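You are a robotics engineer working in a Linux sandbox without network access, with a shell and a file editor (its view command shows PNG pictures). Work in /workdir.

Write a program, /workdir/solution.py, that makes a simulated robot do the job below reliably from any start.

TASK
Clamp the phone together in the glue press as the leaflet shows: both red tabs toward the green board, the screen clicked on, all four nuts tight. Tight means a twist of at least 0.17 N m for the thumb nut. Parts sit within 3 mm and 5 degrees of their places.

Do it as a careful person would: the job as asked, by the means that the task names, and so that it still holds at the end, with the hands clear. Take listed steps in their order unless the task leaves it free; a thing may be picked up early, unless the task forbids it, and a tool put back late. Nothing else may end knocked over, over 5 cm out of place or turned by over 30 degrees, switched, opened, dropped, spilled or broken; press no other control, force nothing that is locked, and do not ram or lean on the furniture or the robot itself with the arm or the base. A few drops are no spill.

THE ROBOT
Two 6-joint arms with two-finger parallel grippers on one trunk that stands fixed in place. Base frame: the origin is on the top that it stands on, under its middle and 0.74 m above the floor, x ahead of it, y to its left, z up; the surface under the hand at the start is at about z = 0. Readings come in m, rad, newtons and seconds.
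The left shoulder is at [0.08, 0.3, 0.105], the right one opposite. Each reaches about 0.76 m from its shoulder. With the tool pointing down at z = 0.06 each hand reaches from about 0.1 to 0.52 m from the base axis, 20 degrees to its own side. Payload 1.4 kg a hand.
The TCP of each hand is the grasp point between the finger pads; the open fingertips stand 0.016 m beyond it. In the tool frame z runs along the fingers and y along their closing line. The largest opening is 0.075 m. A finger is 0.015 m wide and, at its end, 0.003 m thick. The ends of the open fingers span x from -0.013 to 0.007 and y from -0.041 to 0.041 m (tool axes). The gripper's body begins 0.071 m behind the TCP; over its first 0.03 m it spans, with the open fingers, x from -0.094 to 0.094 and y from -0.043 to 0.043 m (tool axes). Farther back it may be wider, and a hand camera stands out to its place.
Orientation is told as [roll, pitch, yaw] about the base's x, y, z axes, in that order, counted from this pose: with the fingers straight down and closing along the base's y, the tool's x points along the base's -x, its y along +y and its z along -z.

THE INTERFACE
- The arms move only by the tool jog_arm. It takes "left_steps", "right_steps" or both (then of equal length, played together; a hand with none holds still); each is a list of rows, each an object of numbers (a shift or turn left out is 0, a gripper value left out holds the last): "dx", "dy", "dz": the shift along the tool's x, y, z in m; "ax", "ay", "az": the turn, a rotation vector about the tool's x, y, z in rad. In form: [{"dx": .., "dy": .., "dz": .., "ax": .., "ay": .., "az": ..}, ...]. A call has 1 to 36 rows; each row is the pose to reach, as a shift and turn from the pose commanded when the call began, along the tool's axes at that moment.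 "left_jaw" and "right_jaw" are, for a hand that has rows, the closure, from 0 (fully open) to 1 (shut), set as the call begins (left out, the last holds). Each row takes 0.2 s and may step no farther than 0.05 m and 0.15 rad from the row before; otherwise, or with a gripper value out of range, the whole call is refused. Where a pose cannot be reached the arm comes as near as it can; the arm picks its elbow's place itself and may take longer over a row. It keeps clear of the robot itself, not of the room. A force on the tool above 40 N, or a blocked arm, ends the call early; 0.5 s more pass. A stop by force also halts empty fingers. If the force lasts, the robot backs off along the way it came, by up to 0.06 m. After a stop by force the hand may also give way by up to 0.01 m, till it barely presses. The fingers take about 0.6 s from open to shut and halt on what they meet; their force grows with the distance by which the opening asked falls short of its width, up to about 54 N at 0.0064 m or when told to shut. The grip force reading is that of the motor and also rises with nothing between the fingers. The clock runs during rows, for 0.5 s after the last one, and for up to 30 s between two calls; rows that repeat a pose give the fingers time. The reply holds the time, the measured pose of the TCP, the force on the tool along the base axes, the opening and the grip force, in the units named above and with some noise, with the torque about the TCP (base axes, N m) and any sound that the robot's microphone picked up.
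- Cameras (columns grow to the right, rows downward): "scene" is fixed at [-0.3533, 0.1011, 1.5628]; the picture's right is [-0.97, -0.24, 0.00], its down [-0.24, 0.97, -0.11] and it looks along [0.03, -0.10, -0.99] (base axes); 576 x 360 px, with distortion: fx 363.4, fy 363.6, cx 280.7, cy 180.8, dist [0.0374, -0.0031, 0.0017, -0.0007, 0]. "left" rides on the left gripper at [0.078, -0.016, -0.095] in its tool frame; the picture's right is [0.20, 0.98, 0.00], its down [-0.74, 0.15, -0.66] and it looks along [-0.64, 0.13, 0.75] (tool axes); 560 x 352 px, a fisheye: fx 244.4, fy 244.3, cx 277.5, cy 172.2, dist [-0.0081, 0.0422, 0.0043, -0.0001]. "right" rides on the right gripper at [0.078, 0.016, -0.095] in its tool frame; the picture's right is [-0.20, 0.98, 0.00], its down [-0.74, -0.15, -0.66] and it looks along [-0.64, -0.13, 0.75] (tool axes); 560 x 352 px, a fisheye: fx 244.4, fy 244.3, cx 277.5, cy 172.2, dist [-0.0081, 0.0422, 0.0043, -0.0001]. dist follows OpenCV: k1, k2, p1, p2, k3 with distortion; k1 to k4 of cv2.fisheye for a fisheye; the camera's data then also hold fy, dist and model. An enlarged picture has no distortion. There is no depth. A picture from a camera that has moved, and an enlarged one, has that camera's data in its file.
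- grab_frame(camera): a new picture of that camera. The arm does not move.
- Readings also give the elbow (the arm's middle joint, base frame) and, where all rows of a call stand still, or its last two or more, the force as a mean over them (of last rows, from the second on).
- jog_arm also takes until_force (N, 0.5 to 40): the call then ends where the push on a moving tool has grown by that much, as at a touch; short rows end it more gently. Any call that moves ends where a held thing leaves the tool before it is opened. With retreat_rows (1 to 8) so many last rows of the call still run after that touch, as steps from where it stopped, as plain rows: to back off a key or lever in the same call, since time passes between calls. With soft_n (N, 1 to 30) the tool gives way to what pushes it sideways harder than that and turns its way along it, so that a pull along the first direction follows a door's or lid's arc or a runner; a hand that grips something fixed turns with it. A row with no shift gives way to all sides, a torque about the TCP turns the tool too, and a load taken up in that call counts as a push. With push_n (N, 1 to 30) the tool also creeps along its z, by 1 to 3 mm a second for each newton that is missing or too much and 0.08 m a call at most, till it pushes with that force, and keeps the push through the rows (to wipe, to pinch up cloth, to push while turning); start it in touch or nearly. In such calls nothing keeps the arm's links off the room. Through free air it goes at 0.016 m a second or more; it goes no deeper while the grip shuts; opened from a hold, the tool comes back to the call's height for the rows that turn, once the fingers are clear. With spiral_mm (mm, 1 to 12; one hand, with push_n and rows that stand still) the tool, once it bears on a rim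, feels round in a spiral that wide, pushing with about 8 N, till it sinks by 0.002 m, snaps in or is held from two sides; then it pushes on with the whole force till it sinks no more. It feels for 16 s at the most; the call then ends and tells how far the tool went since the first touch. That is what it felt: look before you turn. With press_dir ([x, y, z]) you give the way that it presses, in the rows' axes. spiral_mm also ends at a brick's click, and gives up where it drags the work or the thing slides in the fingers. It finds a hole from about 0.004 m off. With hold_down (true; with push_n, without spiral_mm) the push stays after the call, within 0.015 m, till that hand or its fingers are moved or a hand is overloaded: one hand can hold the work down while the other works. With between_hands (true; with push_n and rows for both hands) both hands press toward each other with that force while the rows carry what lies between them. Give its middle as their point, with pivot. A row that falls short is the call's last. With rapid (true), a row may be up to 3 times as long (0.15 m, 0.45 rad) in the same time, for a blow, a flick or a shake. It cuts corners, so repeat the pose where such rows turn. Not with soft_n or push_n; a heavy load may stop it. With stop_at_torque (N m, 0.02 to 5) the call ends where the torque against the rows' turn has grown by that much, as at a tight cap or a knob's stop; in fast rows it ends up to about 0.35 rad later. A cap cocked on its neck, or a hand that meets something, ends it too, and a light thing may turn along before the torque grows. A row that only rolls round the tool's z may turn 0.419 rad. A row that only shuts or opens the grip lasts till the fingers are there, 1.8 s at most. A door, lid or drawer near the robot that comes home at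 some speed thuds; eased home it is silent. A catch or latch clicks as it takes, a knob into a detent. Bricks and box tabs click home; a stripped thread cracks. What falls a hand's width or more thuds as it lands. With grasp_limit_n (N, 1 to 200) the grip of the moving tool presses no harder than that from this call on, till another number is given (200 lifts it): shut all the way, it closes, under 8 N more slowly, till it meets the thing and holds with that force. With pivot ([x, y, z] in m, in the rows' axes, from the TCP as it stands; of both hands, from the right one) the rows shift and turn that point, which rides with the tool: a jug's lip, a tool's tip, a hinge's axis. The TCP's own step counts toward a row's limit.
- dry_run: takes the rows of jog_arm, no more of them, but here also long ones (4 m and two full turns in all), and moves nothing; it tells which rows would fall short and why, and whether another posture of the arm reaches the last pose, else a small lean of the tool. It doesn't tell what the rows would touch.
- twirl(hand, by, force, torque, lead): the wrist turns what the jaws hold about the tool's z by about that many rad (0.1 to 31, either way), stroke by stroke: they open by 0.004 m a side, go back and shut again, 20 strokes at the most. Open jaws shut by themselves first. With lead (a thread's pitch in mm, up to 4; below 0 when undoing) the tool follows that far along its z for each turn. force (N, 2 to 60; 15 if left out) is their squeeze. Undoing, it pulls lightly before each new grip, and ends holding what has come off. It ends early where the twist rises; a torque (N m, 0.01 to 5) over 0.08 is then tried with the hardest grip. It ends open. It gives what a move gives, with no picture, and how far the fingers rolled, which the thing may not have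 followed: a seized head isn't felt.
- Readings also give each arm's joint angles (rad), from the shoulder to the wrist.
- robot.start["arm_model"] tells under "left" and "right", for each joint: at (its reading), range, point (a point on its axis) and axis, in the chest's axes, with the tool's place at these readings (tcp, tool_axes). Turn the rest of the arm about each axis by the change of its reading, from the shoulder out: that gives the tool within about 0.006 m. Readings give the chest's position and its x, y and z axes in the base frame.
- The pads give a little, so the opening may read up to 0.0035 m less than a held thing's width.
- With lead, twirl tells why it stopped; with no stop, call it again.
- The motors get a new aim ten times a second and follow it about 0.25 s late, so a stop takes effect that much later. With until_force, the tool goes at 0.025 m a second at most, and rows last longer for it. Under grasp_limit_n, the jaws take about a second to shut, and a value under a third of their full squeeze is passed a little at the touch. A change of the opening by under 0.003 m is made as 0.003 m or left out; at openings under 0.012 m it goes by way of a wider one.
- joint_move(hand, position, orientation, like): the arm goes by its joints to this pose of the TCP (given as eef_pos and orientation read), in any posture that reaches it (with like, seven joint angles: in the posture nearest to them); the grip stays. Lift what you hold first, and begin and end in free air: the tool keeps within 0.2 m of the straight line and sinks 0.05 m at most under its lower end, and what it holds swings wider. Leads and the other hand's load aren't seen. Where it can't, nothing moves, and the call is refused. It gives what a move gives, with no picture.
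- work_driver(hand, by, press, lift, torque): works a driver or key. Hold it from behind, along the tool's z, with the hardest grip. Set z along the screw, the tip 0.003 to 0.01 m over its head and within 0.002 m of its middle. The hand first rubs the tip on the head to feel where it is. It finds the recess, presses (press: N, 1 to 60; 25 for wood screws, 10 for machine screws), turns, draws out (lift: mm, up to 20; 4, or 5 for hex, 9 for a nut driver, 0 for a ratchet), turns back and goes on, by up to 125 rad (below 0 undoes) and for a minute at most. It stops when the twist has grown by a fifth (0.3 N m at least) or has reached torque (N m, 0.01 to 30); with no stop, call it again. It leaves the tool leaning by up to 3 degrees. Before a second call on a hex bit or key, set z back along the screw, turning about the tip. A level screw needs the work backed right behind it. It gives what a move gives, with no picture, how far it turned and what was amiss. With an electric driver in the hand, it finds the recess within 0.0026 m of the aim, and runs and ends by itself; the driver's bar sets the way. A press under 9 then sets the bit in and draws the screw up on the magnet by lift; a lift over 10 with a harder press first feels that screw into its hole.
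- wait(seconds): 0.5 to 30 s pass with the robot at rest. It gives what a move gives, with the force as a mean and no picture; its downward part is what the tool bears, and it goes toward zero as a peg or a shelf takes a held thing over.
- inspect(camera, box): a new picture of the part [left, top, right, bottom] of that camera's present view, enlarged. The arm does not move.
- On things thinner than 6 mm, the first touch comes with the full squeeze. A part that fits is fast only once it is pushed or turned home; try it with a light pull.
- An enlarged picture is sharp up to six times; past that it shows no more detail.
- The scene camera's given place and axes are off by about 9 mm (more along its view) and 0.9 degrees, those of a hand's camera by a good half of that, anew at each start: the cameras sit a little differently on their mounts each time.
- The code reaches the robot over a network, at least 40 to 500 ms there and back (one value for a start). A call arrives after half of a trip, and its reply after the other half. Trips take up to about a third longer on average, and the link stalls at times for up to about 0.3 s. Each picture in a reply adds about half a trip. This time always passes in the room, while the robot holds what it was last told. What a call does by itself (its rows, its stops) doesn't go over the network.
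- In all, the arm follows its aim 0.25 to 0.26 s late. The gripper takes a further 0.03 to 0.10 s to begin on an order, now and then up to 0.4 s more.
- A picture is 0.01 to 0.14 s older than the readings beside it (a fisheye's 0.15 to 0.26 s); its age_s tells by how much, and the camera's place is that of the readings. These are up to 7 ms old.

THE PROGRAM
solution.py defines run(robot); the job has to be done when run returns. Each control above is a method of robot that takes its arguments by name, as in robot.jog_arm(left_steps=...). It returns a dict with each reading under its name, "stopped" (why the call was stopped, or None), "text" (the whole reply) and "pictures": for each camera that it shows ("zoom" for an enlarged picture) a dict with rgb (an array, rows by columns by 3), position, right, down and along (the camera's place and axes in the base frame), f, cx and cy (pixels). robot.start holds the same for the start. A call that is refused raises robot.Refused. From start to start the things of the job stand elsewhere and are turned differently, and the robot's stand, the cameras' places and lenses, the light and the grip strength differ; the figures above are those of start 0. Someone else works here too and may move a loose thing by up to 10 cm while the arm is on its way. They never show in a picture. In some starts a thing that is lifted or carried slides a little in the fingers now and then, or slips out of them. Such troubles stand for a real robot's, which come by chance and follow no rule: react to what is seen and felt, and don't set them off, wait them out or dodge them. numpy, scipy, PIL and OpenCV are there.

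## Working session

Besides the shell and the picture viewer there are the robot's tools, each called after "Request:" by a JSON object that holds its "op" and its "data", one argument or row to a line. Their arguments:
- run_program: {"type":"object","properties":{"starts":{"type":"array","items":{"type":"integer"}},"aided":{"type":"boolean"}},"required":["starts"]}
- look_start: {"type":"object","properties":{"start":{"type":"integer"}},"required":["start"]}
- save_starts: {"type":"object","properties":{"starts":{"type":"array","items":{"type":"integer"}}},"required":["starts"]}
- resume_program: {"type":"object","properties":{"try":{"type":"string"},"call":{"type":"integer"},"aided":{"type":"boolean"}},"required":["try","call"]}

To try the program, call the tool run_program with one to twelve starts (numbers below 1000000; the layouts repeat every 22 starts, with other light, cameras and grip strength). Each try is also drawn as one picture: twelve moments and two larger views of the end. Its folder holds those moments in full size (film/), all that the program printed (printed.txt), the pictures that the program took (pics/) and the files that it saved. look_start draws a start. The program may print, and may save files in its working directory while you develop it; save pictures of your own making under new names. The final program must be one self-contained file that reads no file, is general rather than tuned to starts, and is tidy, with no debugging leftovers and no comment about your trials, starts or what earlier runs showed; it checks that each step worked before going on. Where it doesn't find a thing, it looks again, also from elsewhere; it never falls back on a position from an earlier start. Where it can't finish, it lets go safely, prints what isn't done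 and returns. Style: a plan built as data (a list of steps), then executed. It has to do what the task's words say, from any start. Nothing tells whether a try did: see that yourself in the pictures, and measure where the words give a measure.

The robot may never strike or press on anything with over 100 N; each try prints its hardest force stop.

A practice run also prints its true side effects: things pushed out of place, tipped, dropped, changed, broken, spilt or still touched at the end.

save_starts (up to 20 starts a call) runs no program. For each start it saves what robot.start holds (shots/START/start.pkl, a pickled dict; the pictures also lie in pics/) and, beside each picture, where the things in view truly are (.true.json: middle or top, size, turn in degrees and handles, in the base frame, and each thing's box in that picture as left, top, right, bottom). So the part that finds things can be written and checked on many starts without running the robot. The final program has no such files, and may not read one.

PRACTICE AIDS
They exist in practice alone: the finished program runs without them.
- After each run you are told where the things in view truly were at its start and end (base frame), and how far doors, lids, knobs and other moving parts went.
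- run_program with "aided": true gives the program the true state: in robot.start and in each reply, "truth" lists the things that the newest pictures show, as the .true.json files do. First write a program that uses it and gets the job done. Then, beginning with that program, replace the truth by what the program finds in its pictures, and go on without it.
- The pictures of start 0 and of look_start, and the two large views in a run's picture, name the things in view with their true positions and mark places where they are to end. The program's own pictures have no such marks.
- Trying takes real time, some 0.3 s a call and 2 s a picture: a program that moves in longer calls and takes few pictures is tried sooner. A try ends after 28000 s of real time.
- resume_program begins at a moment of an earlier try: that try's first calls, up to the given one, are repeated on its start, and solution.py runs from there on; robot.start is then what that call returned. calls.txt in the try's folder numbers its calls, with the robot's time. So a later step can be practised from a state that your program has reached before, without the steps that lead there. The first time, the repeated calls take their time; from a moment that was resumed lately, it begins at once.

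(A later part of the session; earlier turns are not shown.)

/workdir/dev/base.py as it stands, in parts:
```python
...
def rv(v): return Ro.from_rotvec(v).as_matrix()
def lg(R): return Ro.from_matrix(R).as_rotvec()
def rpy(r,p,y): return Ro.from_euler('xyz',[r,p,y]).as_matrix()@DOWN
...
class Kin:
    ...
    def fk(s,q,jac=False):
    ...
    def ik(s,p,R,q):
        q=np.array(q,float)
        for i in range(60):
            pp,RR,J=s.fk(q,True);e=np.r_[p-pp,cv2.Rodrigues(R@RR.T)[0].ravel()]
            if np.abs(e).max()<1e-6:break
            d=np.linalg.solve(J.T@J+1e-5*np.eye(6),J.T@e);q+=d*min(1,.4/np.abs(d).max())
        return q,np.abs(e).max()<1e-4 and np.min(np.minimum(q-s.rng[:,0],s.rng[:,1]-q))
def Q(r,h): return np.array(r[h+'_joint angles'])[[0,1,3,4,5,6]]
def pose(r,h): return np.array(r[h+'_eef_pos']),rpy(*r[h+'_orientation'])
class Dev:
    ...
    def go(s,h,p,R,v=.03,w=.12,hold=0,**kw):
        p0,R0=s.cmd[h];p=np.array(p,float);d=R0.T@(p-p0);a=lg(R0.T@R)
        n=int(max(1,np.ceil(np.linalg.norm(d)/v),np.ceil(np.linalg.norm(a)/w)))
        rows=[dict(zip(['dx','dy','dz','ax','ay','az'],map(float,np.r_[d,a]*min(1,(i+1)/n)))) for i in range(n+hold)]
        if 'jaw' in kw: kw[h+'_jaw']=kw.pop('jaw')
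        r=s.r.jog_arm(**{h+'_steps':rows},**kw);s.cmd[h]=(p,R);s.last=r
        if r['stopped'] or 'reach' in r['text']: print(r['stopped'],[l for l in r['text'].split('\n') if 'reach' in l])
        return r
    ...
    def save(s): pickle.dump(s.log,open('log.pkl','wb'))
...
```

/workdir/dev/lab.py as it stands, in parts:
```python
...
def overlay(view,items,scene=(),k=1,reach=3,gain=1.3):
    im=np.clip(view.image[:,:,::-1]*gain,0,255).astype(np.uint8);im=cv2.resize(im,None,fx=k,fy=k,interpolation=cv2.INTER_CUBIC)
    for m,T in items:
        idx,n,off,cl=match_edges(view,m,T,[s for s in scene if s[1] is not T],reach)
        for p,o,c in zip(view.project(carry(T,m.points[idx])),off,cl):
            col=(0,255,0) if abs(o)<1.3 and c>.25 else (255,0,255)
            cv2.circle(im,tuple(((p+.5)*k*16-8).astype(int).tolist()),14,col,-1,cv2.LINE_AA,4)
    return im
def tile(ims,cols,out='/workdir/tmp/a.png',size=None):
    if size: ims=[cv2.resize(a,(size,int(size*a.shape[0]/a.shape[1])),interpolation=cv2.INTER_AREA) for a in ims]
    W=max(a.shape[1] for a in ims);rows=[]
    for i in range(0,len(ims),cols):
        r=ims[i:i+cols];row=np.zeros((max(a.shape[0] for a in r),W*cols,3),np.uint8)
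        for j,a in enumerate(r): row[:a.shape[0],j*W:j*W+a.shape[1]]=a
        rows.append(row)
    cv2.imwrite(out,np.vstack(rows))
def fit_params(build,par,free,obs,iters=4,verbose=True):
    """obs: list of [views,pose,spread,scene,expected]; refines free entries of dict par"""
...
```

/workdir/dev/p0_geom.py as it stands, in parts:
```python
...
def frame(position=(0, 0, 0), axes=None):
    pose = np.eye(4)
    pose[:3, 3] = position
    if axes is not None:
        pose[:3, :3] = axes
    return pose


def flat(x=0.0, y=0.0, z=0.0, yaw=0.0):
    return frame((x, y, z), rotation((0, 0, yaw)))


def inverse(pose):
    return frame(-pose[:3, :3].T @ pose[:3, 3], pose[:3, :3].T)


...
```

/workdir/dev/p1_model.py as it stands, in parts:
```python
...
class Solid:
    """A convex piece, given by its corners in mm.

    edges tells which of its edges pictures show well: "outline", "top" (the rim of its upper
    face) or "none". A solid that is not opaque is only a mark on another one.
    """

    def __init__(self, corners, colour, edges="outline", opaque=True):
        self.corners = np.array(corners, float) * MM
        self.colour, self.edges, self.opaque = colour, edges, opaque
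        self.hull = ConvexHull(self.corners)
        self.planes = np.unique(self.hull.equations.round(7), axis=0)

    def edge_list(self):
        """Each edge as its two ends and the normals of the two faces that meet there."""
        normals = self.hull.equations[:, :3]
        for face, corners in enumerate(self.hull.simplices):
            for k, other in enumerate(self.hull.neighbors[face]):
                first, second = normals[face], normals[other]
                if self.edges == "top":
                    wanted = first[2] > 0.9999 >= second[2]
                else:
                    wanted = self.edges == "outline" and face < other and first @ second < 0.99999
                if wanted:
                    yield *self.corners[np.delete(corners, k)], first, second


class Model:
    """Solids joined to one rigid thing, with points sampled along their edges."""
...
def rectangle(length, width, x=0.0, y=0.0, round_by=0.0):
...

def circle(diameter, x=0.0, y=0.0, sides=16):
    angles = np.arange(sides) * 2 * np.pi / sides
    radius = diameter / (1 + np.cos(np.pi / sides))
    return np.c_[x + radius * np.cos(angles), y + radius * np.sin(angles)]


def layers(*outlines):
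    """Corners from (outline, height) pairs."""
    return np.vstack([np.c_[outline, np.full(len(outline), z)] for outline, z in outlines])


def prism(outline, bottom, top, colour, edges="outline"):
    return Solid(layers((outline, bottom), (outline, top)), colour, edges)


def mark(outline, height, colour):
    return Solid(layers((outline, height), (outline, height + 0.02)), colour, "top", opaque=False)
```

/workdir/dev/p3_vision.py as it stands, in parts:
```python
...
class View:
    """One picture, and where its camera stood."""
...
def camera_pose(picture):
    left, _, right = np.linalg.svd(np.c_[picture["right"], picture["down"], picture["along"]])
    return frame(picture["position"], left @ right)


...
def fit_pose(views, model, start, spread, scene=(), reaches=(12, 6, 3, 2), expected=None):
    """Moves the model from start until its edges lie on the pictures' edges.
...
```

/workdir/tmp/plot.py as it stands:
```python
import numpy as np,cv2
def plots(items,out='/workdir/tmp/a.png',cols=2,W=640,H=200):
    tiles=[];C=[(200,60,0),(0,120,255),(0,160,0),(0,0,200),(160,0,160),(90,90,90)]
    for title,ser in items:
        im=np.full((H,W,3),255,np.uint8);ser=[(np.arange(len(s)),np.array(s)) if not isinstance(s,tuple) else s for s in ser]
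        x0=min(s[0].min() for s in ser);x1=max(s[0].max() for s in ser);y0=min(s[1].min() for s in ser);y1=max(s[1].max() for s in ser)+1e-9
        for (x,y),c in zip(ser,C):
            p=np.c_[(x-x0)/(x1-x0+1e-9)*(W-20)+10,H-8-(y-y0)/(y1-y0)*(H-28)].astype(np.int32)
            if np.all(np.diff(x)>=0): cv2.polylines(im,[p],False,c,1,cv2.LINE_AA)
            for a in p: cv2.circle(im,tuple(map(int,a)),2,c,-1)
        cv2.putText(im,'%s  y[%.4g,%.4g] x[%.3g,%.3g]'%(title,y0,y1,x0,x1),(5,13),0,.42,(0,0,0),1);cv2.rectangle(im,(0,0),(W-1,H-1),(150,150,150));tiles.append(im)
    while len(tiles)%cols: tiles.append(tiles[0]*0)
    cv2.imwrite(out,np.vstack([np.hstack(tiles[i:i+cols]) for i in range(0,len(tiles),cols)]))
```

View /workdir/tmp/a.png

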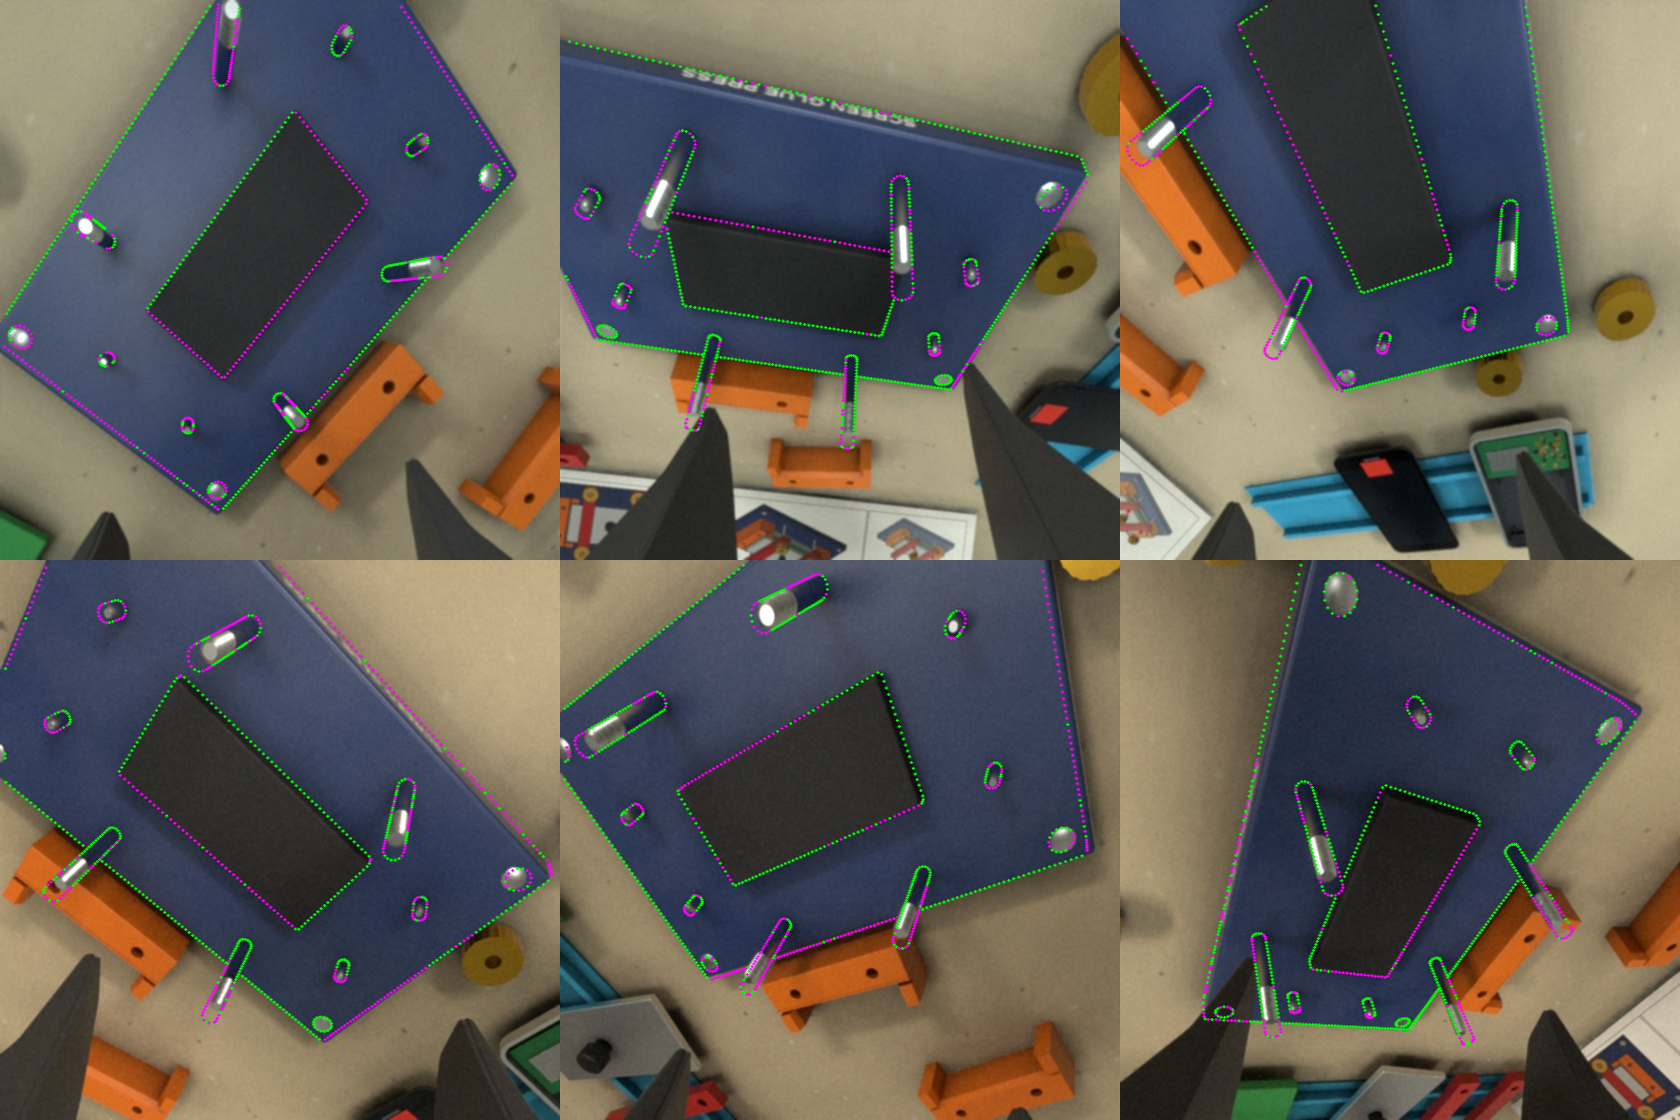

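```bash
cd /workdir; cat > tmp/base2.py <<'E'
import sys;sys.path.insert(0,'dev')
from lab import *
def build(p):
    S=[prism(rectangle(p['L'],p['W'],round_by=1.),0,p['H'],'blue','top'),prism(rectangle(p['pl'],p['pw']),p['H'],p['H']+p['ph'],'black')]
    for sx in(1,-1):
        for sy in(1,-1):
            c=lambda d,a:circle(d,sx*p[a+'x'],sy*p[a+'y'])
            S+=[mark(c(p['sd'],'s'),p['H']+p['sh'],'steel'),Solid(layers((c(p['pd'],'p'),p['H']),(c(p['pd'],'p'),p['H']+p['pz']-3),(c(p['pd2'],'p'),p['H']+p['pz'])),'steel'),
             Solid(layers((c(p['td'],'t'),p['H']),(c(p['td'],'t'),p['H']+p['tz']-.7),(c(p['td']-1.4,'t'),p['H']+p['tz'])),'steel')]
    return Model(S)
par=dict(L=196.,W=127.,H=12.,pl=92.,pw=42.,ph=6.,sd=8.5,sx=90.,sy=54.,sh=.5,pd=5.,pd2=2.5,px=73.,py=22.,pz=10.,td=6.,tx=36.,ty=48.,tz=46.)
if __name__=='__main__':
    L=pickle.load(open('runs/005_start0/log.pkl','rb'));Ts=pickle.load(open('tmp/base_poses.pkl','rb'));T0=flat(.268,-.093,0,-np.pi/2)
    obs=[[[View(e['pic'])],T,[.03,.03,.02,.1,.1,.1],(),T0] for e,T in zip(L,Ts)]
    fit_params(build,par,[k for k in par if k not in('H','ty')],obs,8)
    m=build(par);pickle.dump([o[1] for o in obs],open('tmp/base_poses.pkl','wb'))
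    tile([overlay(o[0][0],[(m,o[1])],k=1.5) for o in obs[9:30:20]],2)
E
time python3 tmp/base2.py
```

```text
med 0.851 L=199.28(0.05) W=126.55(0.03) pl=92.64(0.03) pw=42.41(0.02) ph=7.68(0.04) sd=8.75(0.02) sx=90.82(0.02) sy=54.06(0.02) sh=0.87(0.03) pd=4.80(0.02) pd2=3.17(0.17) px=73.52(0.02) py=22.26(0.01) pz=10.05(0.08) td=5.67(0.01) tx=36.38(0.01) tz=46.69(0.03)
med 0.315 L=202.74(0.04) W=126.35(0.02) pl=93.43(0.03) pw=42.51(0.02) ph=8.35(0.03) sd=9.20(0.02) sx=91.74(0.02) sy=54.14(0.02) sh=1.07(0.03) pd=4.85(0.02) pd2=3.01(0.08) px=74.25(0.02) py=22.48(0.01) pz=11.04(0.07) td=5.58(0.01) tx=36.73(0.01) tz=48.82(0.03)
real	0m54.457s
user	1m21.461s
sys	0m1.651s
```

View /workdir/tmp/a.png

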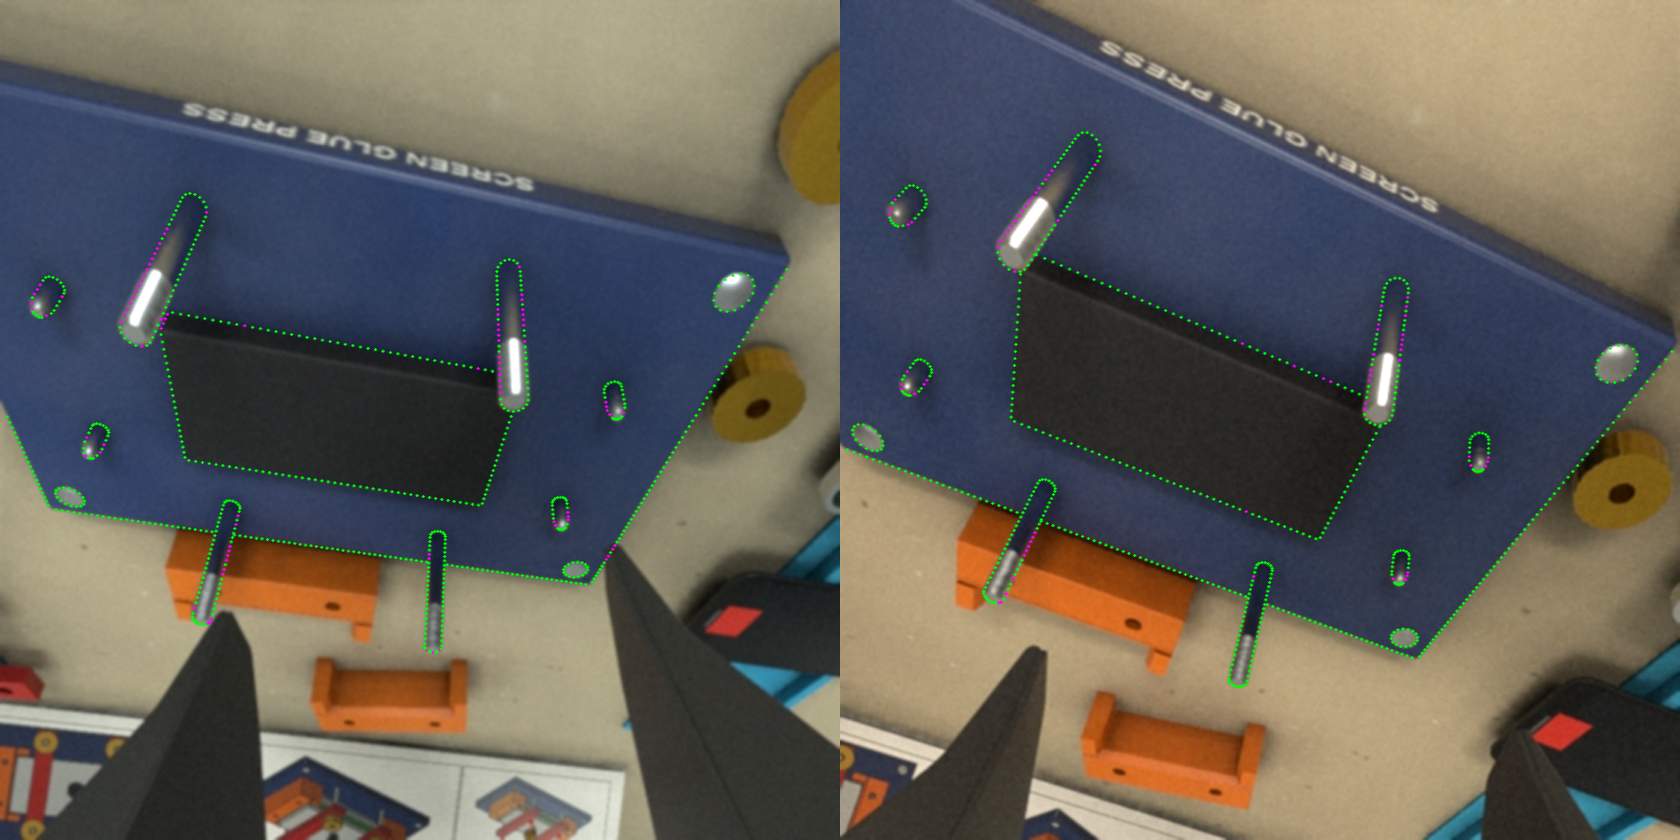

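```bash
cd /workdir; python3 - <<'E'
s=open('dev/p1_model.py').read()
s=s.replace('''    edges tells which of its edges pictures show well: "outline", "top" (the rim of its upper
    face) or "none". A solid that is not opaque is only a mark on another one.''','''    edges tells which of its edges pictures show well: "outline", "upper" (the outline without
    its foot), "top" (the rim of its upper face) or "none". A solid that is not opaque is only a
    mark on another one.''')
s=s.replace('''                    wanted = self.edges == "outline" and face < other and first @ second < 0.99999
''','''                    wanted = self.edges != "none" and face < other and first @ second < 0.99999
                    wanted &= self.edges == "outline" or min(first[2], second[2]) > -0.9
''')
s=s.replace('''def mark(''','''def slab(length, width, bottom, top, round_by, colour, edges="outline"):
    """A box whose upper and upright edges are rounded."""
    turns = np.array([0, 0.4, 0.7, 1]) * np.pi / 2
    insets, drops = round_by * (1 - np.cos(turns)), round_by * (1 - np.sin(turns))
    rings = [(octagon(length - 2 * i, width - 2 * i, 0.6 * round_by), top - d) for i, d in zip(insets, drops)]
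    return Solid(layers((rings[0][0], bottom), *rings), colour, edges)


def mark(''')
s=s.replace('''def circle(''','''def octagon(length, width, cut):
    return np.vstack([rectangle(length, width - 2 * cut), rectangle(length - 2 * cut, width)])


def circle(''')
open('dev/p1_model.py','w').write(s)
E
cat > tmp/parts1.py <<'E'
import sys;sys.path.insert(0,'dev')
from lab import *
def base(p):
    S=[slab(p['L'],p['W'],0,12,p['r'],'blue','upper'),slab(p['pl'],p['pw'],12,12+p['ph'],p['pr'],'black')]
    for sx in(1,-1):
        for sy in(1,-1):
            c=lambda d,a:circle(d,sx*p[a+'x'],sy*p[a+'y'])
            S+=[mark(c(p['sd'],'s'),12+p['sh'],'steel'),Solid(layers((c(p['pd'],'p'),12),(c(p['pd'],'p'),12+p['pz']-3),(c(p['pd2'],'p'),12+p['pz'])),'steel','upper'),
             Solid(layers((c(p['td'],'t'),12),(c(p['td'],'t'),12+p['tz']-.7),(c(p['td']-1.4,'t'),12+p['tz'])),'steel','upper')]
    return Model(S)
pb=dict(L=200.,W=126.,r=2,pr=.7,pl=92.,pw=42.,ph=8.,sd=9,sx=90.,sy=53.,sh=1,pd=4.8,pd2=3,px=72.8,py=22.,pz=11.,td=5.6,tx=36.,ty=47.,tz=48.)
def stop(p):
    W=p['W']/2;H=p['H']
    S=[Solid([(x,y,z) for y in(-W,W) for x,z in[(p['xo'],0),(p['xo'],H),(p['xi']+p['cw'],H),(p['xi'],H-p['ch']),(p['xi'],0)]],'orange')]
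    for s in(1,-1):
        S+=[Solid([(x,s*y,z) for x in(p['xe'],p['xi']) for y,z in[(W,0),(W,H),(p['yi']+p['cw'],H),(p['yi'],H-p['ch']),(p['yi'],0)]],'orange'),mark(circle(p['hd'],0,s*p['hy']),H,'hole')]
    return Model(S,1.5)
ps=dict(W=76.,H=26.,xo=10.,xi=-10.,xe=-22.,yi=29.8,cw=3.,ch=5.,hd=6.,hy=22.)
if __name__=='__main__':
    L=pickle.load(open('runs/005_start0/log.pkl','rb'));Ts=pickle.load(open('tmp/base_poses.pkl','rb'));T0=flat(.268,-.093,0,-np.pi/2)
    V=[View(e['pic']) for e in L];m=base(pb)
    obs=[[[v],fit_pose([v],m,T,[.03,.03,.02,.1,.1,.1],reaches=(20,10,6,3),expected=T0).pose,[.03,.03,.02,.1,.1,.1],(),T0] for v,T in zip(V,Ts)]
    fit_params(base,pb,[k for k in pb if k not in('sx',)],obs,5)
    pickle.dump(([o[1] for o in obs],pb),open('tmp/base_poses2.pkl','wb'))
    for v,o in zip(V,obs): v.pose=T0@inverse(o[1])@v.pose
    m=stop(ps);sc=[(base(pb),T0)];O=[]
    for c,y in(([.349,-.11],180),([.433,-.056],12)):
        S0=flat(*c,0,np.radians(y))@flat(.006);f=fit_pose(V,m,S0,[.01,.01,.002,.01,.01,.1],sc,(30,20,12,6,3));print(f.support,gap(f.pose,S0));O.append([V,f.pose,[.01,.01,.002,.01,.01,.1],sc,S0])
    fit_params(stop,ps,list(ps),O[:1],5)
    m=stop(ps);print(gap(O[0][1],O[0][4]))
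    tile([overlay(v,[(m,O[0][1]),(m,O[1][1])],sc,k=1.5) for v in V[12:52:20]],2)
E
time python3 tmp/parts1.py
```

```text
med 0.413 L=199.86(0.05) W=124.93(0.04) r=2.28(0.06) pr=1.20(0.07) pl=92.17(0.03) pw=42.13(0.02) ph=7.99(0.05) sd=9.03(0.02) sy=53.10(0.02) sh=0.42(0.04) pd=4.62(0.02) pd2=3.19(0.07) px=72.79(0.02) py=22.02(0.01) pz=10.06(0.07) td=5.47(0.01) tx=36.00(0.01) ty=47.06(0.01) tz=47.36(0.04)
med 0.235 L=199.88(0.05) W=124.86(0.04) r=2.72(0.06) pr=1.22(0.06) pl=92.04(0.03) pw=42.15(0.02) ph=7.72(0.05) sd=9.02(0.02) sy=53.09(0.02) sh=0.05(0.04) pd=4.51(0.03) pd2=2.80(0.08) px=72.76(0.02) py=22.04(0.01) pz=10.08(0.07) td=5.52(0.01) tx=36.01(0.01) ty=47.08(0.01) tz=47.05(0.04)
0.8614495666373572 [ 0.0035 -0.0034 -0.0002  0.0059 -0.0022 -0.0013]
0.884752025010658 [ 0.003  -0.0027 -0.0004 -0.0031  0.0064 -0.0077]
med 0.565 W=75.73(0.02) H=25.82(0.06) xo=9.65(0.05) xi=-10.28(0.05) xe=-22.03(0.04) yi=30.02(0.03) cw=2.09(0.04) ch=3.83(0.08) hd=5.54(0.03) hy=21.98(0.02)
med 0.154 W=75.71(0.02) H=25.94(0.06) xo=9.69(0.05) xi=-10.22(0.05) xe=-22.12(0.04) yi=30.00(0.03) cw=1.91(0.05) ch=4.00(0.12) hd=5.57(0.03) hy=21.98(0.02)
[ 0.0033 -0.0035 -0.0004  0.0003 -0.0064 -0.0025]
real	0m54.059s
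user	1m21.792s
sys	0m1.274s
```

View /workdir/tmp/a.png

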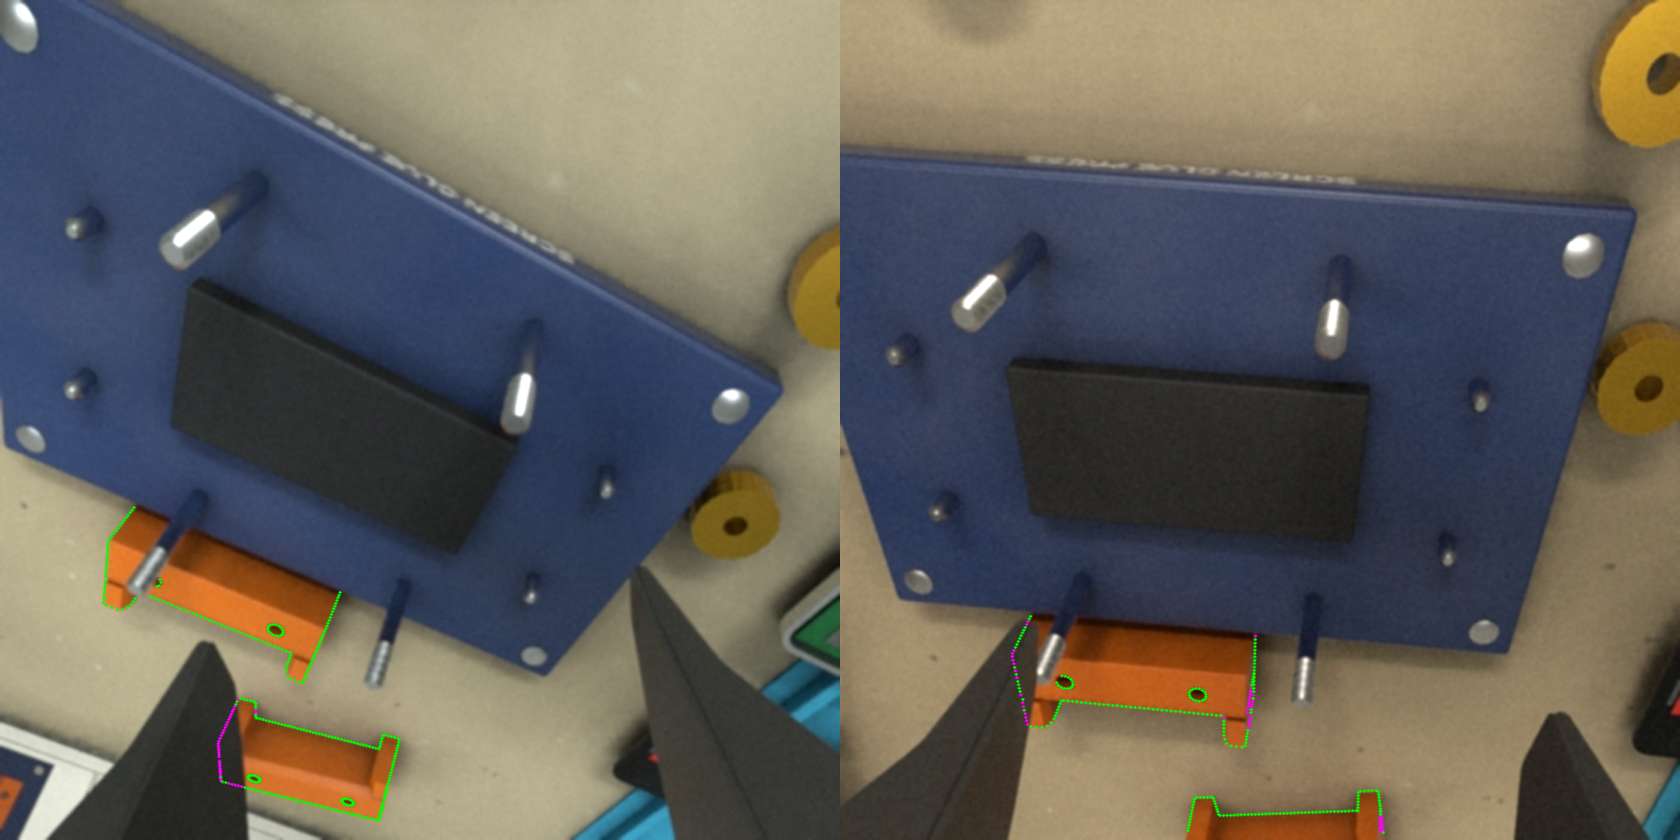

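```bash
cd /workdir; cat > tmp/cal1.py <<'E'
import sys;sys.path.insert(0,'dev')
from lab import *
import base as B
from scipy.optimize import least_squares
L=pickle.load(open('runs/005_start0/log.pkl','rb'));Ts,pb=pickle.load(open('tmp/base_poses2.pkl','rb'));P=flat(.2647,-.0895,0,-np.pi/2)
s=pickle.load(open('shots/0/start.pkl','rb'))
for h in('right','left'):
    k=B.Kin(s['arm_model'][h]);D=[];prev=B.Q(s,h)
    for e,T in zip(L,Ts):
        if e['cam']!=h: continue
        Cg=camera_pose(e['pic']);Ct=P@inverse(T)@Cg;p,R=B.pose(e['read'],h);q=B.Q(e['read'],h);qc,_=k.ik(*e['cmd'],q)
        D.append((q,Cg,Ct,frame(p,R),np.sign(q-prev),qc-q));prev=q
    M=[inverse(d[3])@d[1] for d in D];print(h,'mount',np.mean([m[:3,3] for m in M],0),np.std([m[:3,3] for m in M],0),np.std([gap(m,M[0])[3:] for m in M],0))
    M0=frame(np.mean([m[:3,3] for m in M],0),Rotation.from_matrix([m[:3,:3] for m in M]).mean().as_matrix())
    rows=[];Y=[]
    for q,Cg,Ct,Tt,sg,lag in D:
        Tr=Cg@inverse(M0);Tq=Ct@inverse(M0);y=gap(Tq,Tr);p,R,J=k.fk(q,True)
        rows.append((J,R,q,sg,lag,p));Y.append(y)
    Y=np.array(Y);print(np.c_[[r[2] for r in rows],Y*[1e3,1e3,1e3,57,57,57]].round(2)[::2])
    def feats(names,J,R,q,sg,lag,p):
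        c=[];pr=[]
        if 'off' in names: c.append(J);pr+=[.05]*6
        if 'mount' in names: c.append(np.kron(np.eye(2),R));pr+=[.005]*3+[.05]*3
        if 'base' in names: c.append(np.block([[np.eye(3),-np.cross(np.eye(3),p-[.26,-.09,0])],[np.zeros((3,3)),np.eye(3)]]));pr+=[.002]*3+[.005]*3
        if 'lash' in names: c.append(J*sg);pr+=[.01]*6
        if 'lag' in names: c.append(J*lag);pr+=[1]*6
        if 'gain' in names: c.append(J*(q-k.q0));pr+=[.02]*6
        if 'grav' in names: 
            g=J[2]+np.cross(J[3:].T,-R[:,2]*.12-R[:,0]*.04)[:,2];c.append(J*g);pr+=[.1]*6
        return np.hstack(c),np.array(pr)
    W=np.array([1/.0005]*3+[1/.003]*3)
    for names in(['off'],['mount'],['off','mount'],['off','mount','base'],['off','mount','lash'],['off','mount','lag'],['off','mount','gain'],['off','mount','grav'],['off','mount','base','lash','gain','grav']):
        A=np.array([feats(names,*r)[0] for r in rows]);pr=feats(names,*rows[0])[1];Aw=(A*W[:,None]).reshape(-1,len(pr));x=np.linalg.solve(Aw.T@Aw+np.diag(1/pr**2),Aw.T@(Y*W).ravel())
        print(names,((Y-A@x).std(0)*[1e3,1e3,1e3,57,57,57]).round(2));
        if len(names)>1: print('    ',x.round(4))
E
python3 tmp/cal1.py
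```

```text
right mount [ 0.0775  0.0166 -0.0952] [0.0004 0.0003 0.0003] [0.0017 0.0016 0.0016]
[[ 0.26  0.1   1.7   1.34  1.28  0.91  0.27  1.08 -3.47  0.9  -0.87  1.66]
 [ 0.4   0.05  1.68  1.36  1.29  0.9   1.99  1.44 -4.15  0.27 -0.85  0.28]
 [ 0.68 -0.06  1.9   1.01  1.6   0.62 -1.37  3.12 -4.27  0.05  0.29  0.68]
 [ 0.51  0.32  1.47  1.3   1.4   0.41  1.31  4.43 -4.82  0.7  -0.53  0.61]
 [ 0.62 -0.29  2.08  0.98  1.39  0.33 -3.28  2.68 -3.26 -0.29  0.23  0.7 ]
 [ 0.8   0.47  1.27  1.43  1.64  0.28  1.92  6.1  -6.99  1.3  -0.84  0.29]
 [ 1.01  0.26  1.54  1.35  1.8   0.41 -2.23  5.31 -7.61  1.09  1.03  1.  ]
 [ 0.51 -0.2   1.89  1.18  1.24 -0.27 -0.22  3.22 -3.29  0.22 -0.76 -0.19]
 [ 0.57 -0.01  1.76  1.29  1.25 -0.71 -4.04  4.61 -3.31  0.79 -0.17  0.05]
 [ 1.02  0.01  1.67  1.15  1.68 -0.36 -4.7   3.62 -6.8   0.32  0.2   1.2 ]
 [ 1.01  0.14  1.64  1.16  1.64 -0.42 -7.62  2.93 -7.27  0.76  1.57  2.33]
 [ 0.68  0.18  1.56  1.38  1.29 -0.82 -4.31  5.12 -4.36  1.9  -0.18  1.14]
 [ 0.96  0.37  1.43  1.44  1.64 -0.6  -4.65  4.38 -7.99  1.22  0.1   0.62]]
['off'] [2.37 1.43 1.18 0.53 0.64 0.65]
['mount'] [2.48 2.07 0.94 0.54 0.79 0.66]
['off', 'mount'] [1.49 1.24 0.85 0.51 0.63 0.61]
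     [-0.001  -0.0083  0.048  -0.0455 -0.0204 -0.0034 -0.0023  0.0023 -0.0042  0.0067 -0.0025 -0.0135]
['off', 'mount', 'base'] [1.33 1.31 0.46 0.49 0.51 0.62]
     [-0.0065 -0.0211  0.0294 -0.034  -0.0304 -0.0052 -0.0024  0.0019 -0.004   0.0056 -0.0008 -0.0136 -0.0021 -0.0036 -0.008  -0.0217  0.0058  0.0017]
['off', 'mount', 'lash'] [1.1  0.8  0.67 0.28 0.44 0.33]
     [-0.0013 -0.0095  0.0356 -0.0332 -0.0211 -0.0039 -0.002   0.0022 -0.0008  0.0063 -0.0015 -0.0138  0.0005  0.0008 -0.0006 -0.0063 -0.0082 -0.0079]
['off', 'mount', 'lag'] [0.9  0.82 0.81 0.28 0.37 0.28]
     [-0.0018 -0.0087  0.0323 -0.0294 -0.0188 -0.002  -0.002   0.003  -0.0001  0.0031 -0.0025 -0.015  -0.2592 -0.0154 -0.2487 -0.7491 -0.7871 -0.9335]
['off', 'mount', 'gain'] [1.33 1.23 0.73 0.45 0.46 0.48]
     [-0.0204 -0.0017 -0.0136  0.0023 -0.0213 -0.0044 -0.0008  0.0021  0.0092  0.0057 -0.0031 -0.0137  0.0239  0.0167  0.0165 -0.0391 -0.0356 -0.0074]
['off', 'mount', 'grav'] [1.37 1.31 0.62 0.48 0.47 0.59]
     [-0.0021 -0.0161  0.0313 -0.0274 -0.0214 -0.0035 -0.002   0.0024  0.0009  0.0057 -0.0026 -0.0143  0.     -0.0257  0.0149 -0.3157 -0.6025  0.075 ]
['off', 'mount', 'base', 'lash', 'gain', 'grav'] [1.   0.8  0.36 0.25 0.31 0.29]
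     [-0.0099 -0.0146  0.0128 -0.0053 -0.0292 -0.005  -0.0017  0.0019  0.005   0.0038 -0.0035 -0.0135  0.0004 -0.0013 -0.0002 -0.0033 -0.0109  0.002   0.0005 -0.0003  0.0001
 -0.0052 -0.0068 -0.0068  0.0056 -0.0086 -0.0002 -0.0156 -0.0269 -0.0027  0.     -0.0471  0.0495 -0.1427  0.0355  0.0206]
left mount [ 0.0771 -0.0155 -0.0949] [0.0005 0.0007 0.0003] [0.0014 0.0017 0.0011]
[[  1.33   0.34   1.44   1.2    2.02   1.76   7.34   0.79 -15.11   1.71  -0.88  -0.37]
 [  0.87   0.35   1.33   1.25   1.51   1.19   3.37  -0.33 -15.78   2.46  -0.48   0.94]
 [  0.98   0.62   0.99   1.45   1.59   1.06   4.96  -1.16 -16.24   2.19  -1.19   0.44]
 [  1.02   0.48   1.09   1.42   1.56   0.85   0.27  -1.76 -16.37   2.79  -0.59   0.24]
 [  1.07   0.35   1.27   1.23   1.69   0.65   1.64  -1.96 -15.16   2.68  -0.69   0.65]
 [  0.84   0.48   1.02   1.35   1.34   0.21   2.42  -5.7  -14.25   2.22  -1.36   1.  ]
 [  1.09   0.58   1.08   1.32   1.64   0.32   1.13  -1.94 -15.79   2.34  -1.2    0.3 ]
 [  0.89   0.25   1.53   0.98   1.3   -0.1   -3.74  -1.47 -15.4    3.28  -0.28   0.42]
 [  0.94   0.37   1.43   1.09   1.33  -0.19  -0.95  -0.13 -15.27   3.31  -1.25   0.87]
 [  0.87   0.48   1.3    1.2    1.18  -0.5   -3.28   0.45 -14.84   3.31  -1.02   0.54]
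 [  0.99   0.56   1.14   1.21   1.31  -0.55  -0.87   0.56 -15.06   2.85  -1.78   0.9 ]
 [  0.89   0.62   0.92   1.43   1.13  -0.88  -4.01   0.03 -14.08   2.97  -1.32   0.66]
 [  1.06   0.23   1.37   1.18   1.41  -0.87  -2.04  -0.43 -15.2    2.39  -1.52   0.72]]
['off'] [2.68 1.48 1.51 0.32 0.65 0.37]
['mount'] [3.   1.98 0.76 0.65 1.18 0.52]
['off', 'mount'] [1.34 0.77 0.93 0.3  0.52 0.41]
     [ 0.0088  0.0102  0.0337 -0.0189  0.0352  0.0104 -0.002  -0.0031  0.0036 -0.0057  0.0072  0.0034]
['off', 'mount', 'base'] [1.17 0.81 0.43 0.3  0.44 0.39]
     [ 0.0013 -0.008   0.0382 -0.0195  0.0206  0.0106 -0.0021 -0.0029  0.003  -0.0036  0.0074  0.0024  0.001   0.0013 -0.0072  0.0214 -0.0075 -0.0041]
['off', 'mount', 'lash'] [1.01 0.8  0.81 0.21 0.29 0.25]
     [ 0.0087  0.01    0.0193 -0.0048  0.0353  0.01   -0.0015 -0.0032  0.0071 -0.0043  0.0076  0.0042 -0.0003 -0.0009  0.0006 -0.0036 -0.0072 -0.004 ]
['off', 'mount', 'lag'] [0.8  0.71 0.93 0.23 0.21 0.22]
     [ 0.0088  0.0097  0.02   -0.0047  0.0362  0.0095 -0.0015 -0.0032  0.0071 -0.0044  0.0078  0.0046 -0.6526 -0.1731 -0.152  -0.457  -0.7168 -0.4258]
['off', 'mount', 'gain'] [1.26 0.71 0.94 0.24 0.36 0.29]
     [-0.0064  0.0123 -0.0057  0.0206  0.0353  0.0102 -0.0015 -0.0033  0.0128 -0.0036  0.0025  0.0042  0.014   0.0121  0.022  -0.0109 -0.0349  0.0014]
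['off', 'mount', 'grav'] [1.31 0.84 0.91 0.25 0.39 0.37]
     [ 0.0087  0.025   0.0115 -0.0076  0.0345  0.0102 -0.0018 -0.0031  0.007  -0.005   0.0055  0.0034  0.      0.0373 -0.0268 -0.1638 -0.5476  0.05  ]
['off', 'mount', 'base', 'lash', 'gain', 'grav'] [0.85 0.76 0.35 0.2  0.25 0.2 ]
     [-0.0061  0.0125  0.0116  0.0114  0.023   0.0106 -0.0014 -0.0031  0.0107 -0.0024  0.0055  0.0031  0.002  -0.0007 -0.0005  0.0053 -0.0133 -0.0039 -0.     -0.0006  0.0005
 -0.0029 -0.0051 -0.0025  0.0082  0.0108  0.0085 -0.005  -0.0187  0.0004  0.      0.013   0.0142 -0.0547  0.0027  0.0071]
```

```bash
cd /workdir; cat > dev/e4.py <<'E'
def run(robot):
    d=Dev(robot);rng=np.random.default_rng(3);h='right';k=d.kin[h];B=np.array([.265,-.09,.015])
    def shot(tag): d.shot(h,[120,0,435,200],tag=tag);d.log[-1]['cmd']=d.cmd[h]
    def path(qs,hold=1):
        p0,R0=d.cmd[h];rows=[]
        for q in list(qs)+[qs[-1]]*hold:
            p,R=k.fk(q);rows.append(dict(zip(['dx','dy','dz','ax','ay','az'],map(float,np.r_[R0.T@(p-p0),lg(R0.T@R)]))))
        d.last=robot.jog_arm(right_steps=rows);d.cmd[h]=(p,R)
    p0=np.array([.275,-.09,.085]);R0=rpy(0,0,.3)
    d.go(h,[.28,-.1,.13],rpy(0,.1,-.3));d.go(h,p0,R0);shot('t')
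    for w in(.5,.5,2): d.last=robot.wait(seconds=w);shot('t')
    q0,_=k.ik(p0,R0,Q(d.last,h));sg=np.array([1,1,-1,1,1,1.])*[.5,.5,.5,1,1,1]
    for v in list(range(1,5))+list(range(3,-5,-1))+list(range(-3,2)):
        path([q0+sg*v*.01],3);shot('ramp')
    back=np.array([.015,-.02,-.03,.04,.035,.035])
    for i in range(10):
        q,_=k.ik(p0+rng.normal(0,.001,3),rv(rng.normal(0,.005,3))@R0,q0)
        path([q+back,q+back,q+back,q+back*.5,q],3);shot('same')
    for i in range(8):
        q,_=k.ik(p0+rng.normal(0,.002,3),rv(rng.normal(0,.01,3))@R0,q0);A=np.array([.008,.012,.012,.026,.03,.03])
        seq=[]
        for n,a in enumerate([1,.88,.76,.64,.52,.4,.28]): seq+=[q+A*a*(-1)**n]*2
        path(seq+[q],2);shot('dither')
    d.save()
E
cat dev/base.py dev/e4.py > solution.py
```

```text
(no output)
```

Request:
{"op": "run_program", "data": {
  "starts": [22]
}}

```text
start 22: the program ran to its end; ended at 100 s after 79 calls; force stops 0; side effects: none; picture: runs/007_start22/film.png
truly, at the start (base frame, m): end stop middle [0.433, -0.056, 0.013], turned 12.0 degrees; end stop middle [0.349, -0.11, 0.013], turned 180.0 degrees; open phone body middle [0.238, 0.121, 0.015], turned -91.0 degrees; slim battery middle [0.11, -0.015, 0.002], turned 87.0 degrees; press pad middle [0.247, -0.312, 0.016], turned -85.0 degrees; pressure plate middle [0.347, -0.294, 0.025], turned 83.0 degrees; clamp bar middle [0.411, -0.298, 0.017], turned 5.0 degrees; clamp bar middle [0.461, -0.293, 0.017], turned 5.0 degrees; replacement screen middle [0.334, 0.12, 0.013], turned -91.0 degrees; thumb nut middle [0.179, 0.006, 0.007], turned -65.0 degrees; thumb nut middle [0.089, 0.181, 0.007], turned 2.0 degrees; thumb nut middle [0.239, 0.024, 0.007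], turned 79.0 degrees; thumb nut middle [0.151, -0.137, 0.007], turned 92.0 degrees; parts rest middle [0.349, -0.303, 0.006], turned -85.0 degrees; scrap tray middle [0.37, 0.41, 0.012], turned -90.0 degrees; parts rest middle [0.331, 0.12, 0.006], turned -91.0 degrees
truly, at the end (base frame, m): end stop middle [0.433, -0.056, 0.013], turned 12.0 degrees; end stop middle [0.349, -0.11, 0.013], turned 180.0 degrees; open phone body middle [0.238, 0.121, 0.015], turned -91.0 degrees; slim battery middle [0.11, -0.015, 0.002], turned 87.0 degrees; press pad middle [0.247, -0.312, 0.016], turned -85.0 degrees; pressure plate middle [0.347, -0.294, 0.025], turned 83.0 degrees; clamp bar middle [0.411, -0.298, 0.017], turned 5.0 degrees; clamp bar middle [0.461, -0.293, 0.017], turned 5.0 degrees; replacement screen middle [0.334, 0.12, 0.013], turned -91.0 degrees; thumb nut middle [0.179, 0.006, 0.007], turned -65.0 degrees; thumb nut middle [0.089, 0.181, 0.007], turned 2.0 degrees; thumb nut middle [0.239, 0.024, 0.007], turned 79.0 degrees; thumb nut middle [0.151, -0.137, 0.007], turned 92.0 degrees; scrap tray middle [0.37, 0.41, 0.012], turned -90.0 degrees; parts rest middle [0.331, 0.12, 0.006], turned -91.0 degrees; cracked lcd middle [0.24, 0.42, 0.015], turned -90.0 degrees
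```

```bash
cd /workdir; cat > tmp/cal2.py <<'E'
import sys;sys.path.insert(0,'dev');sys.path.insert(0,'tmp')
from lab import *
import base as B
from parts1 import base
from plot import plots
R=sorted(glob.glob('runs/*'))[-1]
L=pickle.load(open(R+'/log.pkl','rb'));Ts,pb=pickle.load(open('tmp/base_poses2.pkl','rb'));P=flat(.2647,-.0895,0,-np.pi/2);m=base(pb)
s=pickle.load(open('shots/0/start.pkl','rb'));h='right';k=B.Kin(s['arm_model'][h])
M=[inverse(frame(*B.pose(e['read'],h)))@camera_pose(e['pic']) for e in L[1:]];M0=frame(np.mean([a[:3,3] for a in M],0),Rotation.from_matrix([a[:3,:3] for a in M]).mean().as_matrix())
print(np.std([gap(a,M0) for a in M],0))
T=P;out=[];first=None
for e in L:
    v=View(e['pic']);f=fit_pose([v],m,T,[.03,.03,.02,.1,.1,.1],reaches=(60,40,20,12,6,3,2,2) if first is None else (20,12,6,3,2,2),expected=P);T=f.pose
    if first is None: first=T;print(f.support,gap(T,P))
    Tt=first@inverse(T)@v.pose@inverse(M0);Tr=v.pose@inverse(M0);q=B.Q(e['read'],h)
    out.append([k.ik(*e['cmd'],q)[0],k.ik(Tr[:3,3],Tr[:3,:3],q)[0],k.ik(Tt[:3,3],Tt[:3,:3],q)[0],gap(Tr,frame(*e['cmd'])),gap(Tt,frame(*e['cmd']))])
out=np.array(out);tags=np.array([e['tag'] for e in L])
plots([('q%d'%j,[out[:,i,j] for i in range(3)]) for j in range(6)])
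print(out[:4,3:].reshape(4,-1)*1000)
for t in('same','dither'):
    o=out[tags==t];print(t,'read-cmd',(o[:,1]-o[:,0]).mean(0),(o[:,1]-o[:,0]).std(0),'\n true-read',(o[:,2]-o[:,1]).mean(0),(o[:,2]-o[:,1]).std(0),'\n pose sd read',o[:,3].std(0)*1000,'true',o[:,4].std(0)*1000,'true-read',(o[:,4]-o[:,3]).std(0)*1000)
E
python3 tmp/cal2.py
```

```text
[0.0002 0.0002 0.0002 0.0006 0.0007 0.0006]
0.8835904628330996 [ 0.0077 -0.0016 -0.0072 -0.0062 -0.0065 -0.0139]
[[ -1.2004   1.4426   1.8546   6.3638   8.3639 -12.3561  -1.2004   1.4426   1.8546   6.3638   8.3639 -12.3561]
 [ -0.6518   1.7153   1.8048   7.1739   6.53    -8.5587   0.4802   1.5898   1.3233   9.6466   0.4361   2.1869]
 [ -0.6687   1.7023   1.7899   6.9608   6.6988  -8.4668   0.4647   1.501    1.241    9.8043   1.1195   2.3963]
 [ -0.6918   1.5786   1.6693   6.657    6.9329  -8.4004   0.3519   1.5757   1.1043   8.5182   1.3927   2.6497]]
same read-cmd [ 0.0016 -0.0027 -0.0033  0.0069  0.0081  0.0057] [0.0026 0.0024 0.0031 0.0024 0.0027 0.0029] 
 true-read [ 0.0052 -0.0021  0.0024 -0.0067  0.0057 -0.0101] [0.0006 0.0009 0.0013 0.001  0.0005 0.0005] 
 pose sd read [0.6069 0.6202 0.5613 2.3259 2.1633 0.8751] true [0.5849 0.5697 0.6569 2.5021 2.1356 1.1879] true-read [0.1623 0.1601 0.1199 0.5616 0.675  0.446 ]
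dither read-cmd [ 0.001   0.001  -0.0024  0.0026  0.0006 -0.    ] [0.0009 0.0024 0.0035 0.0024 0.0008 0.0015] 
 true-read [ 0.0021 -0.0013  0.0022 -0.0074  0.0037 -0.0115] [0.0015 0.0013 0.0012 0.0003 0.0009 0.0004] 
 pose sd read [0.4265 0.392  0.2531 1.2891 1.5484 1.7418] true [0.5338 0.5827 0.1839 1.2553 1.7973 1.5887] true-read [0.3986 0.3225 0.1652 1.0217 0.54   1.3893]
```

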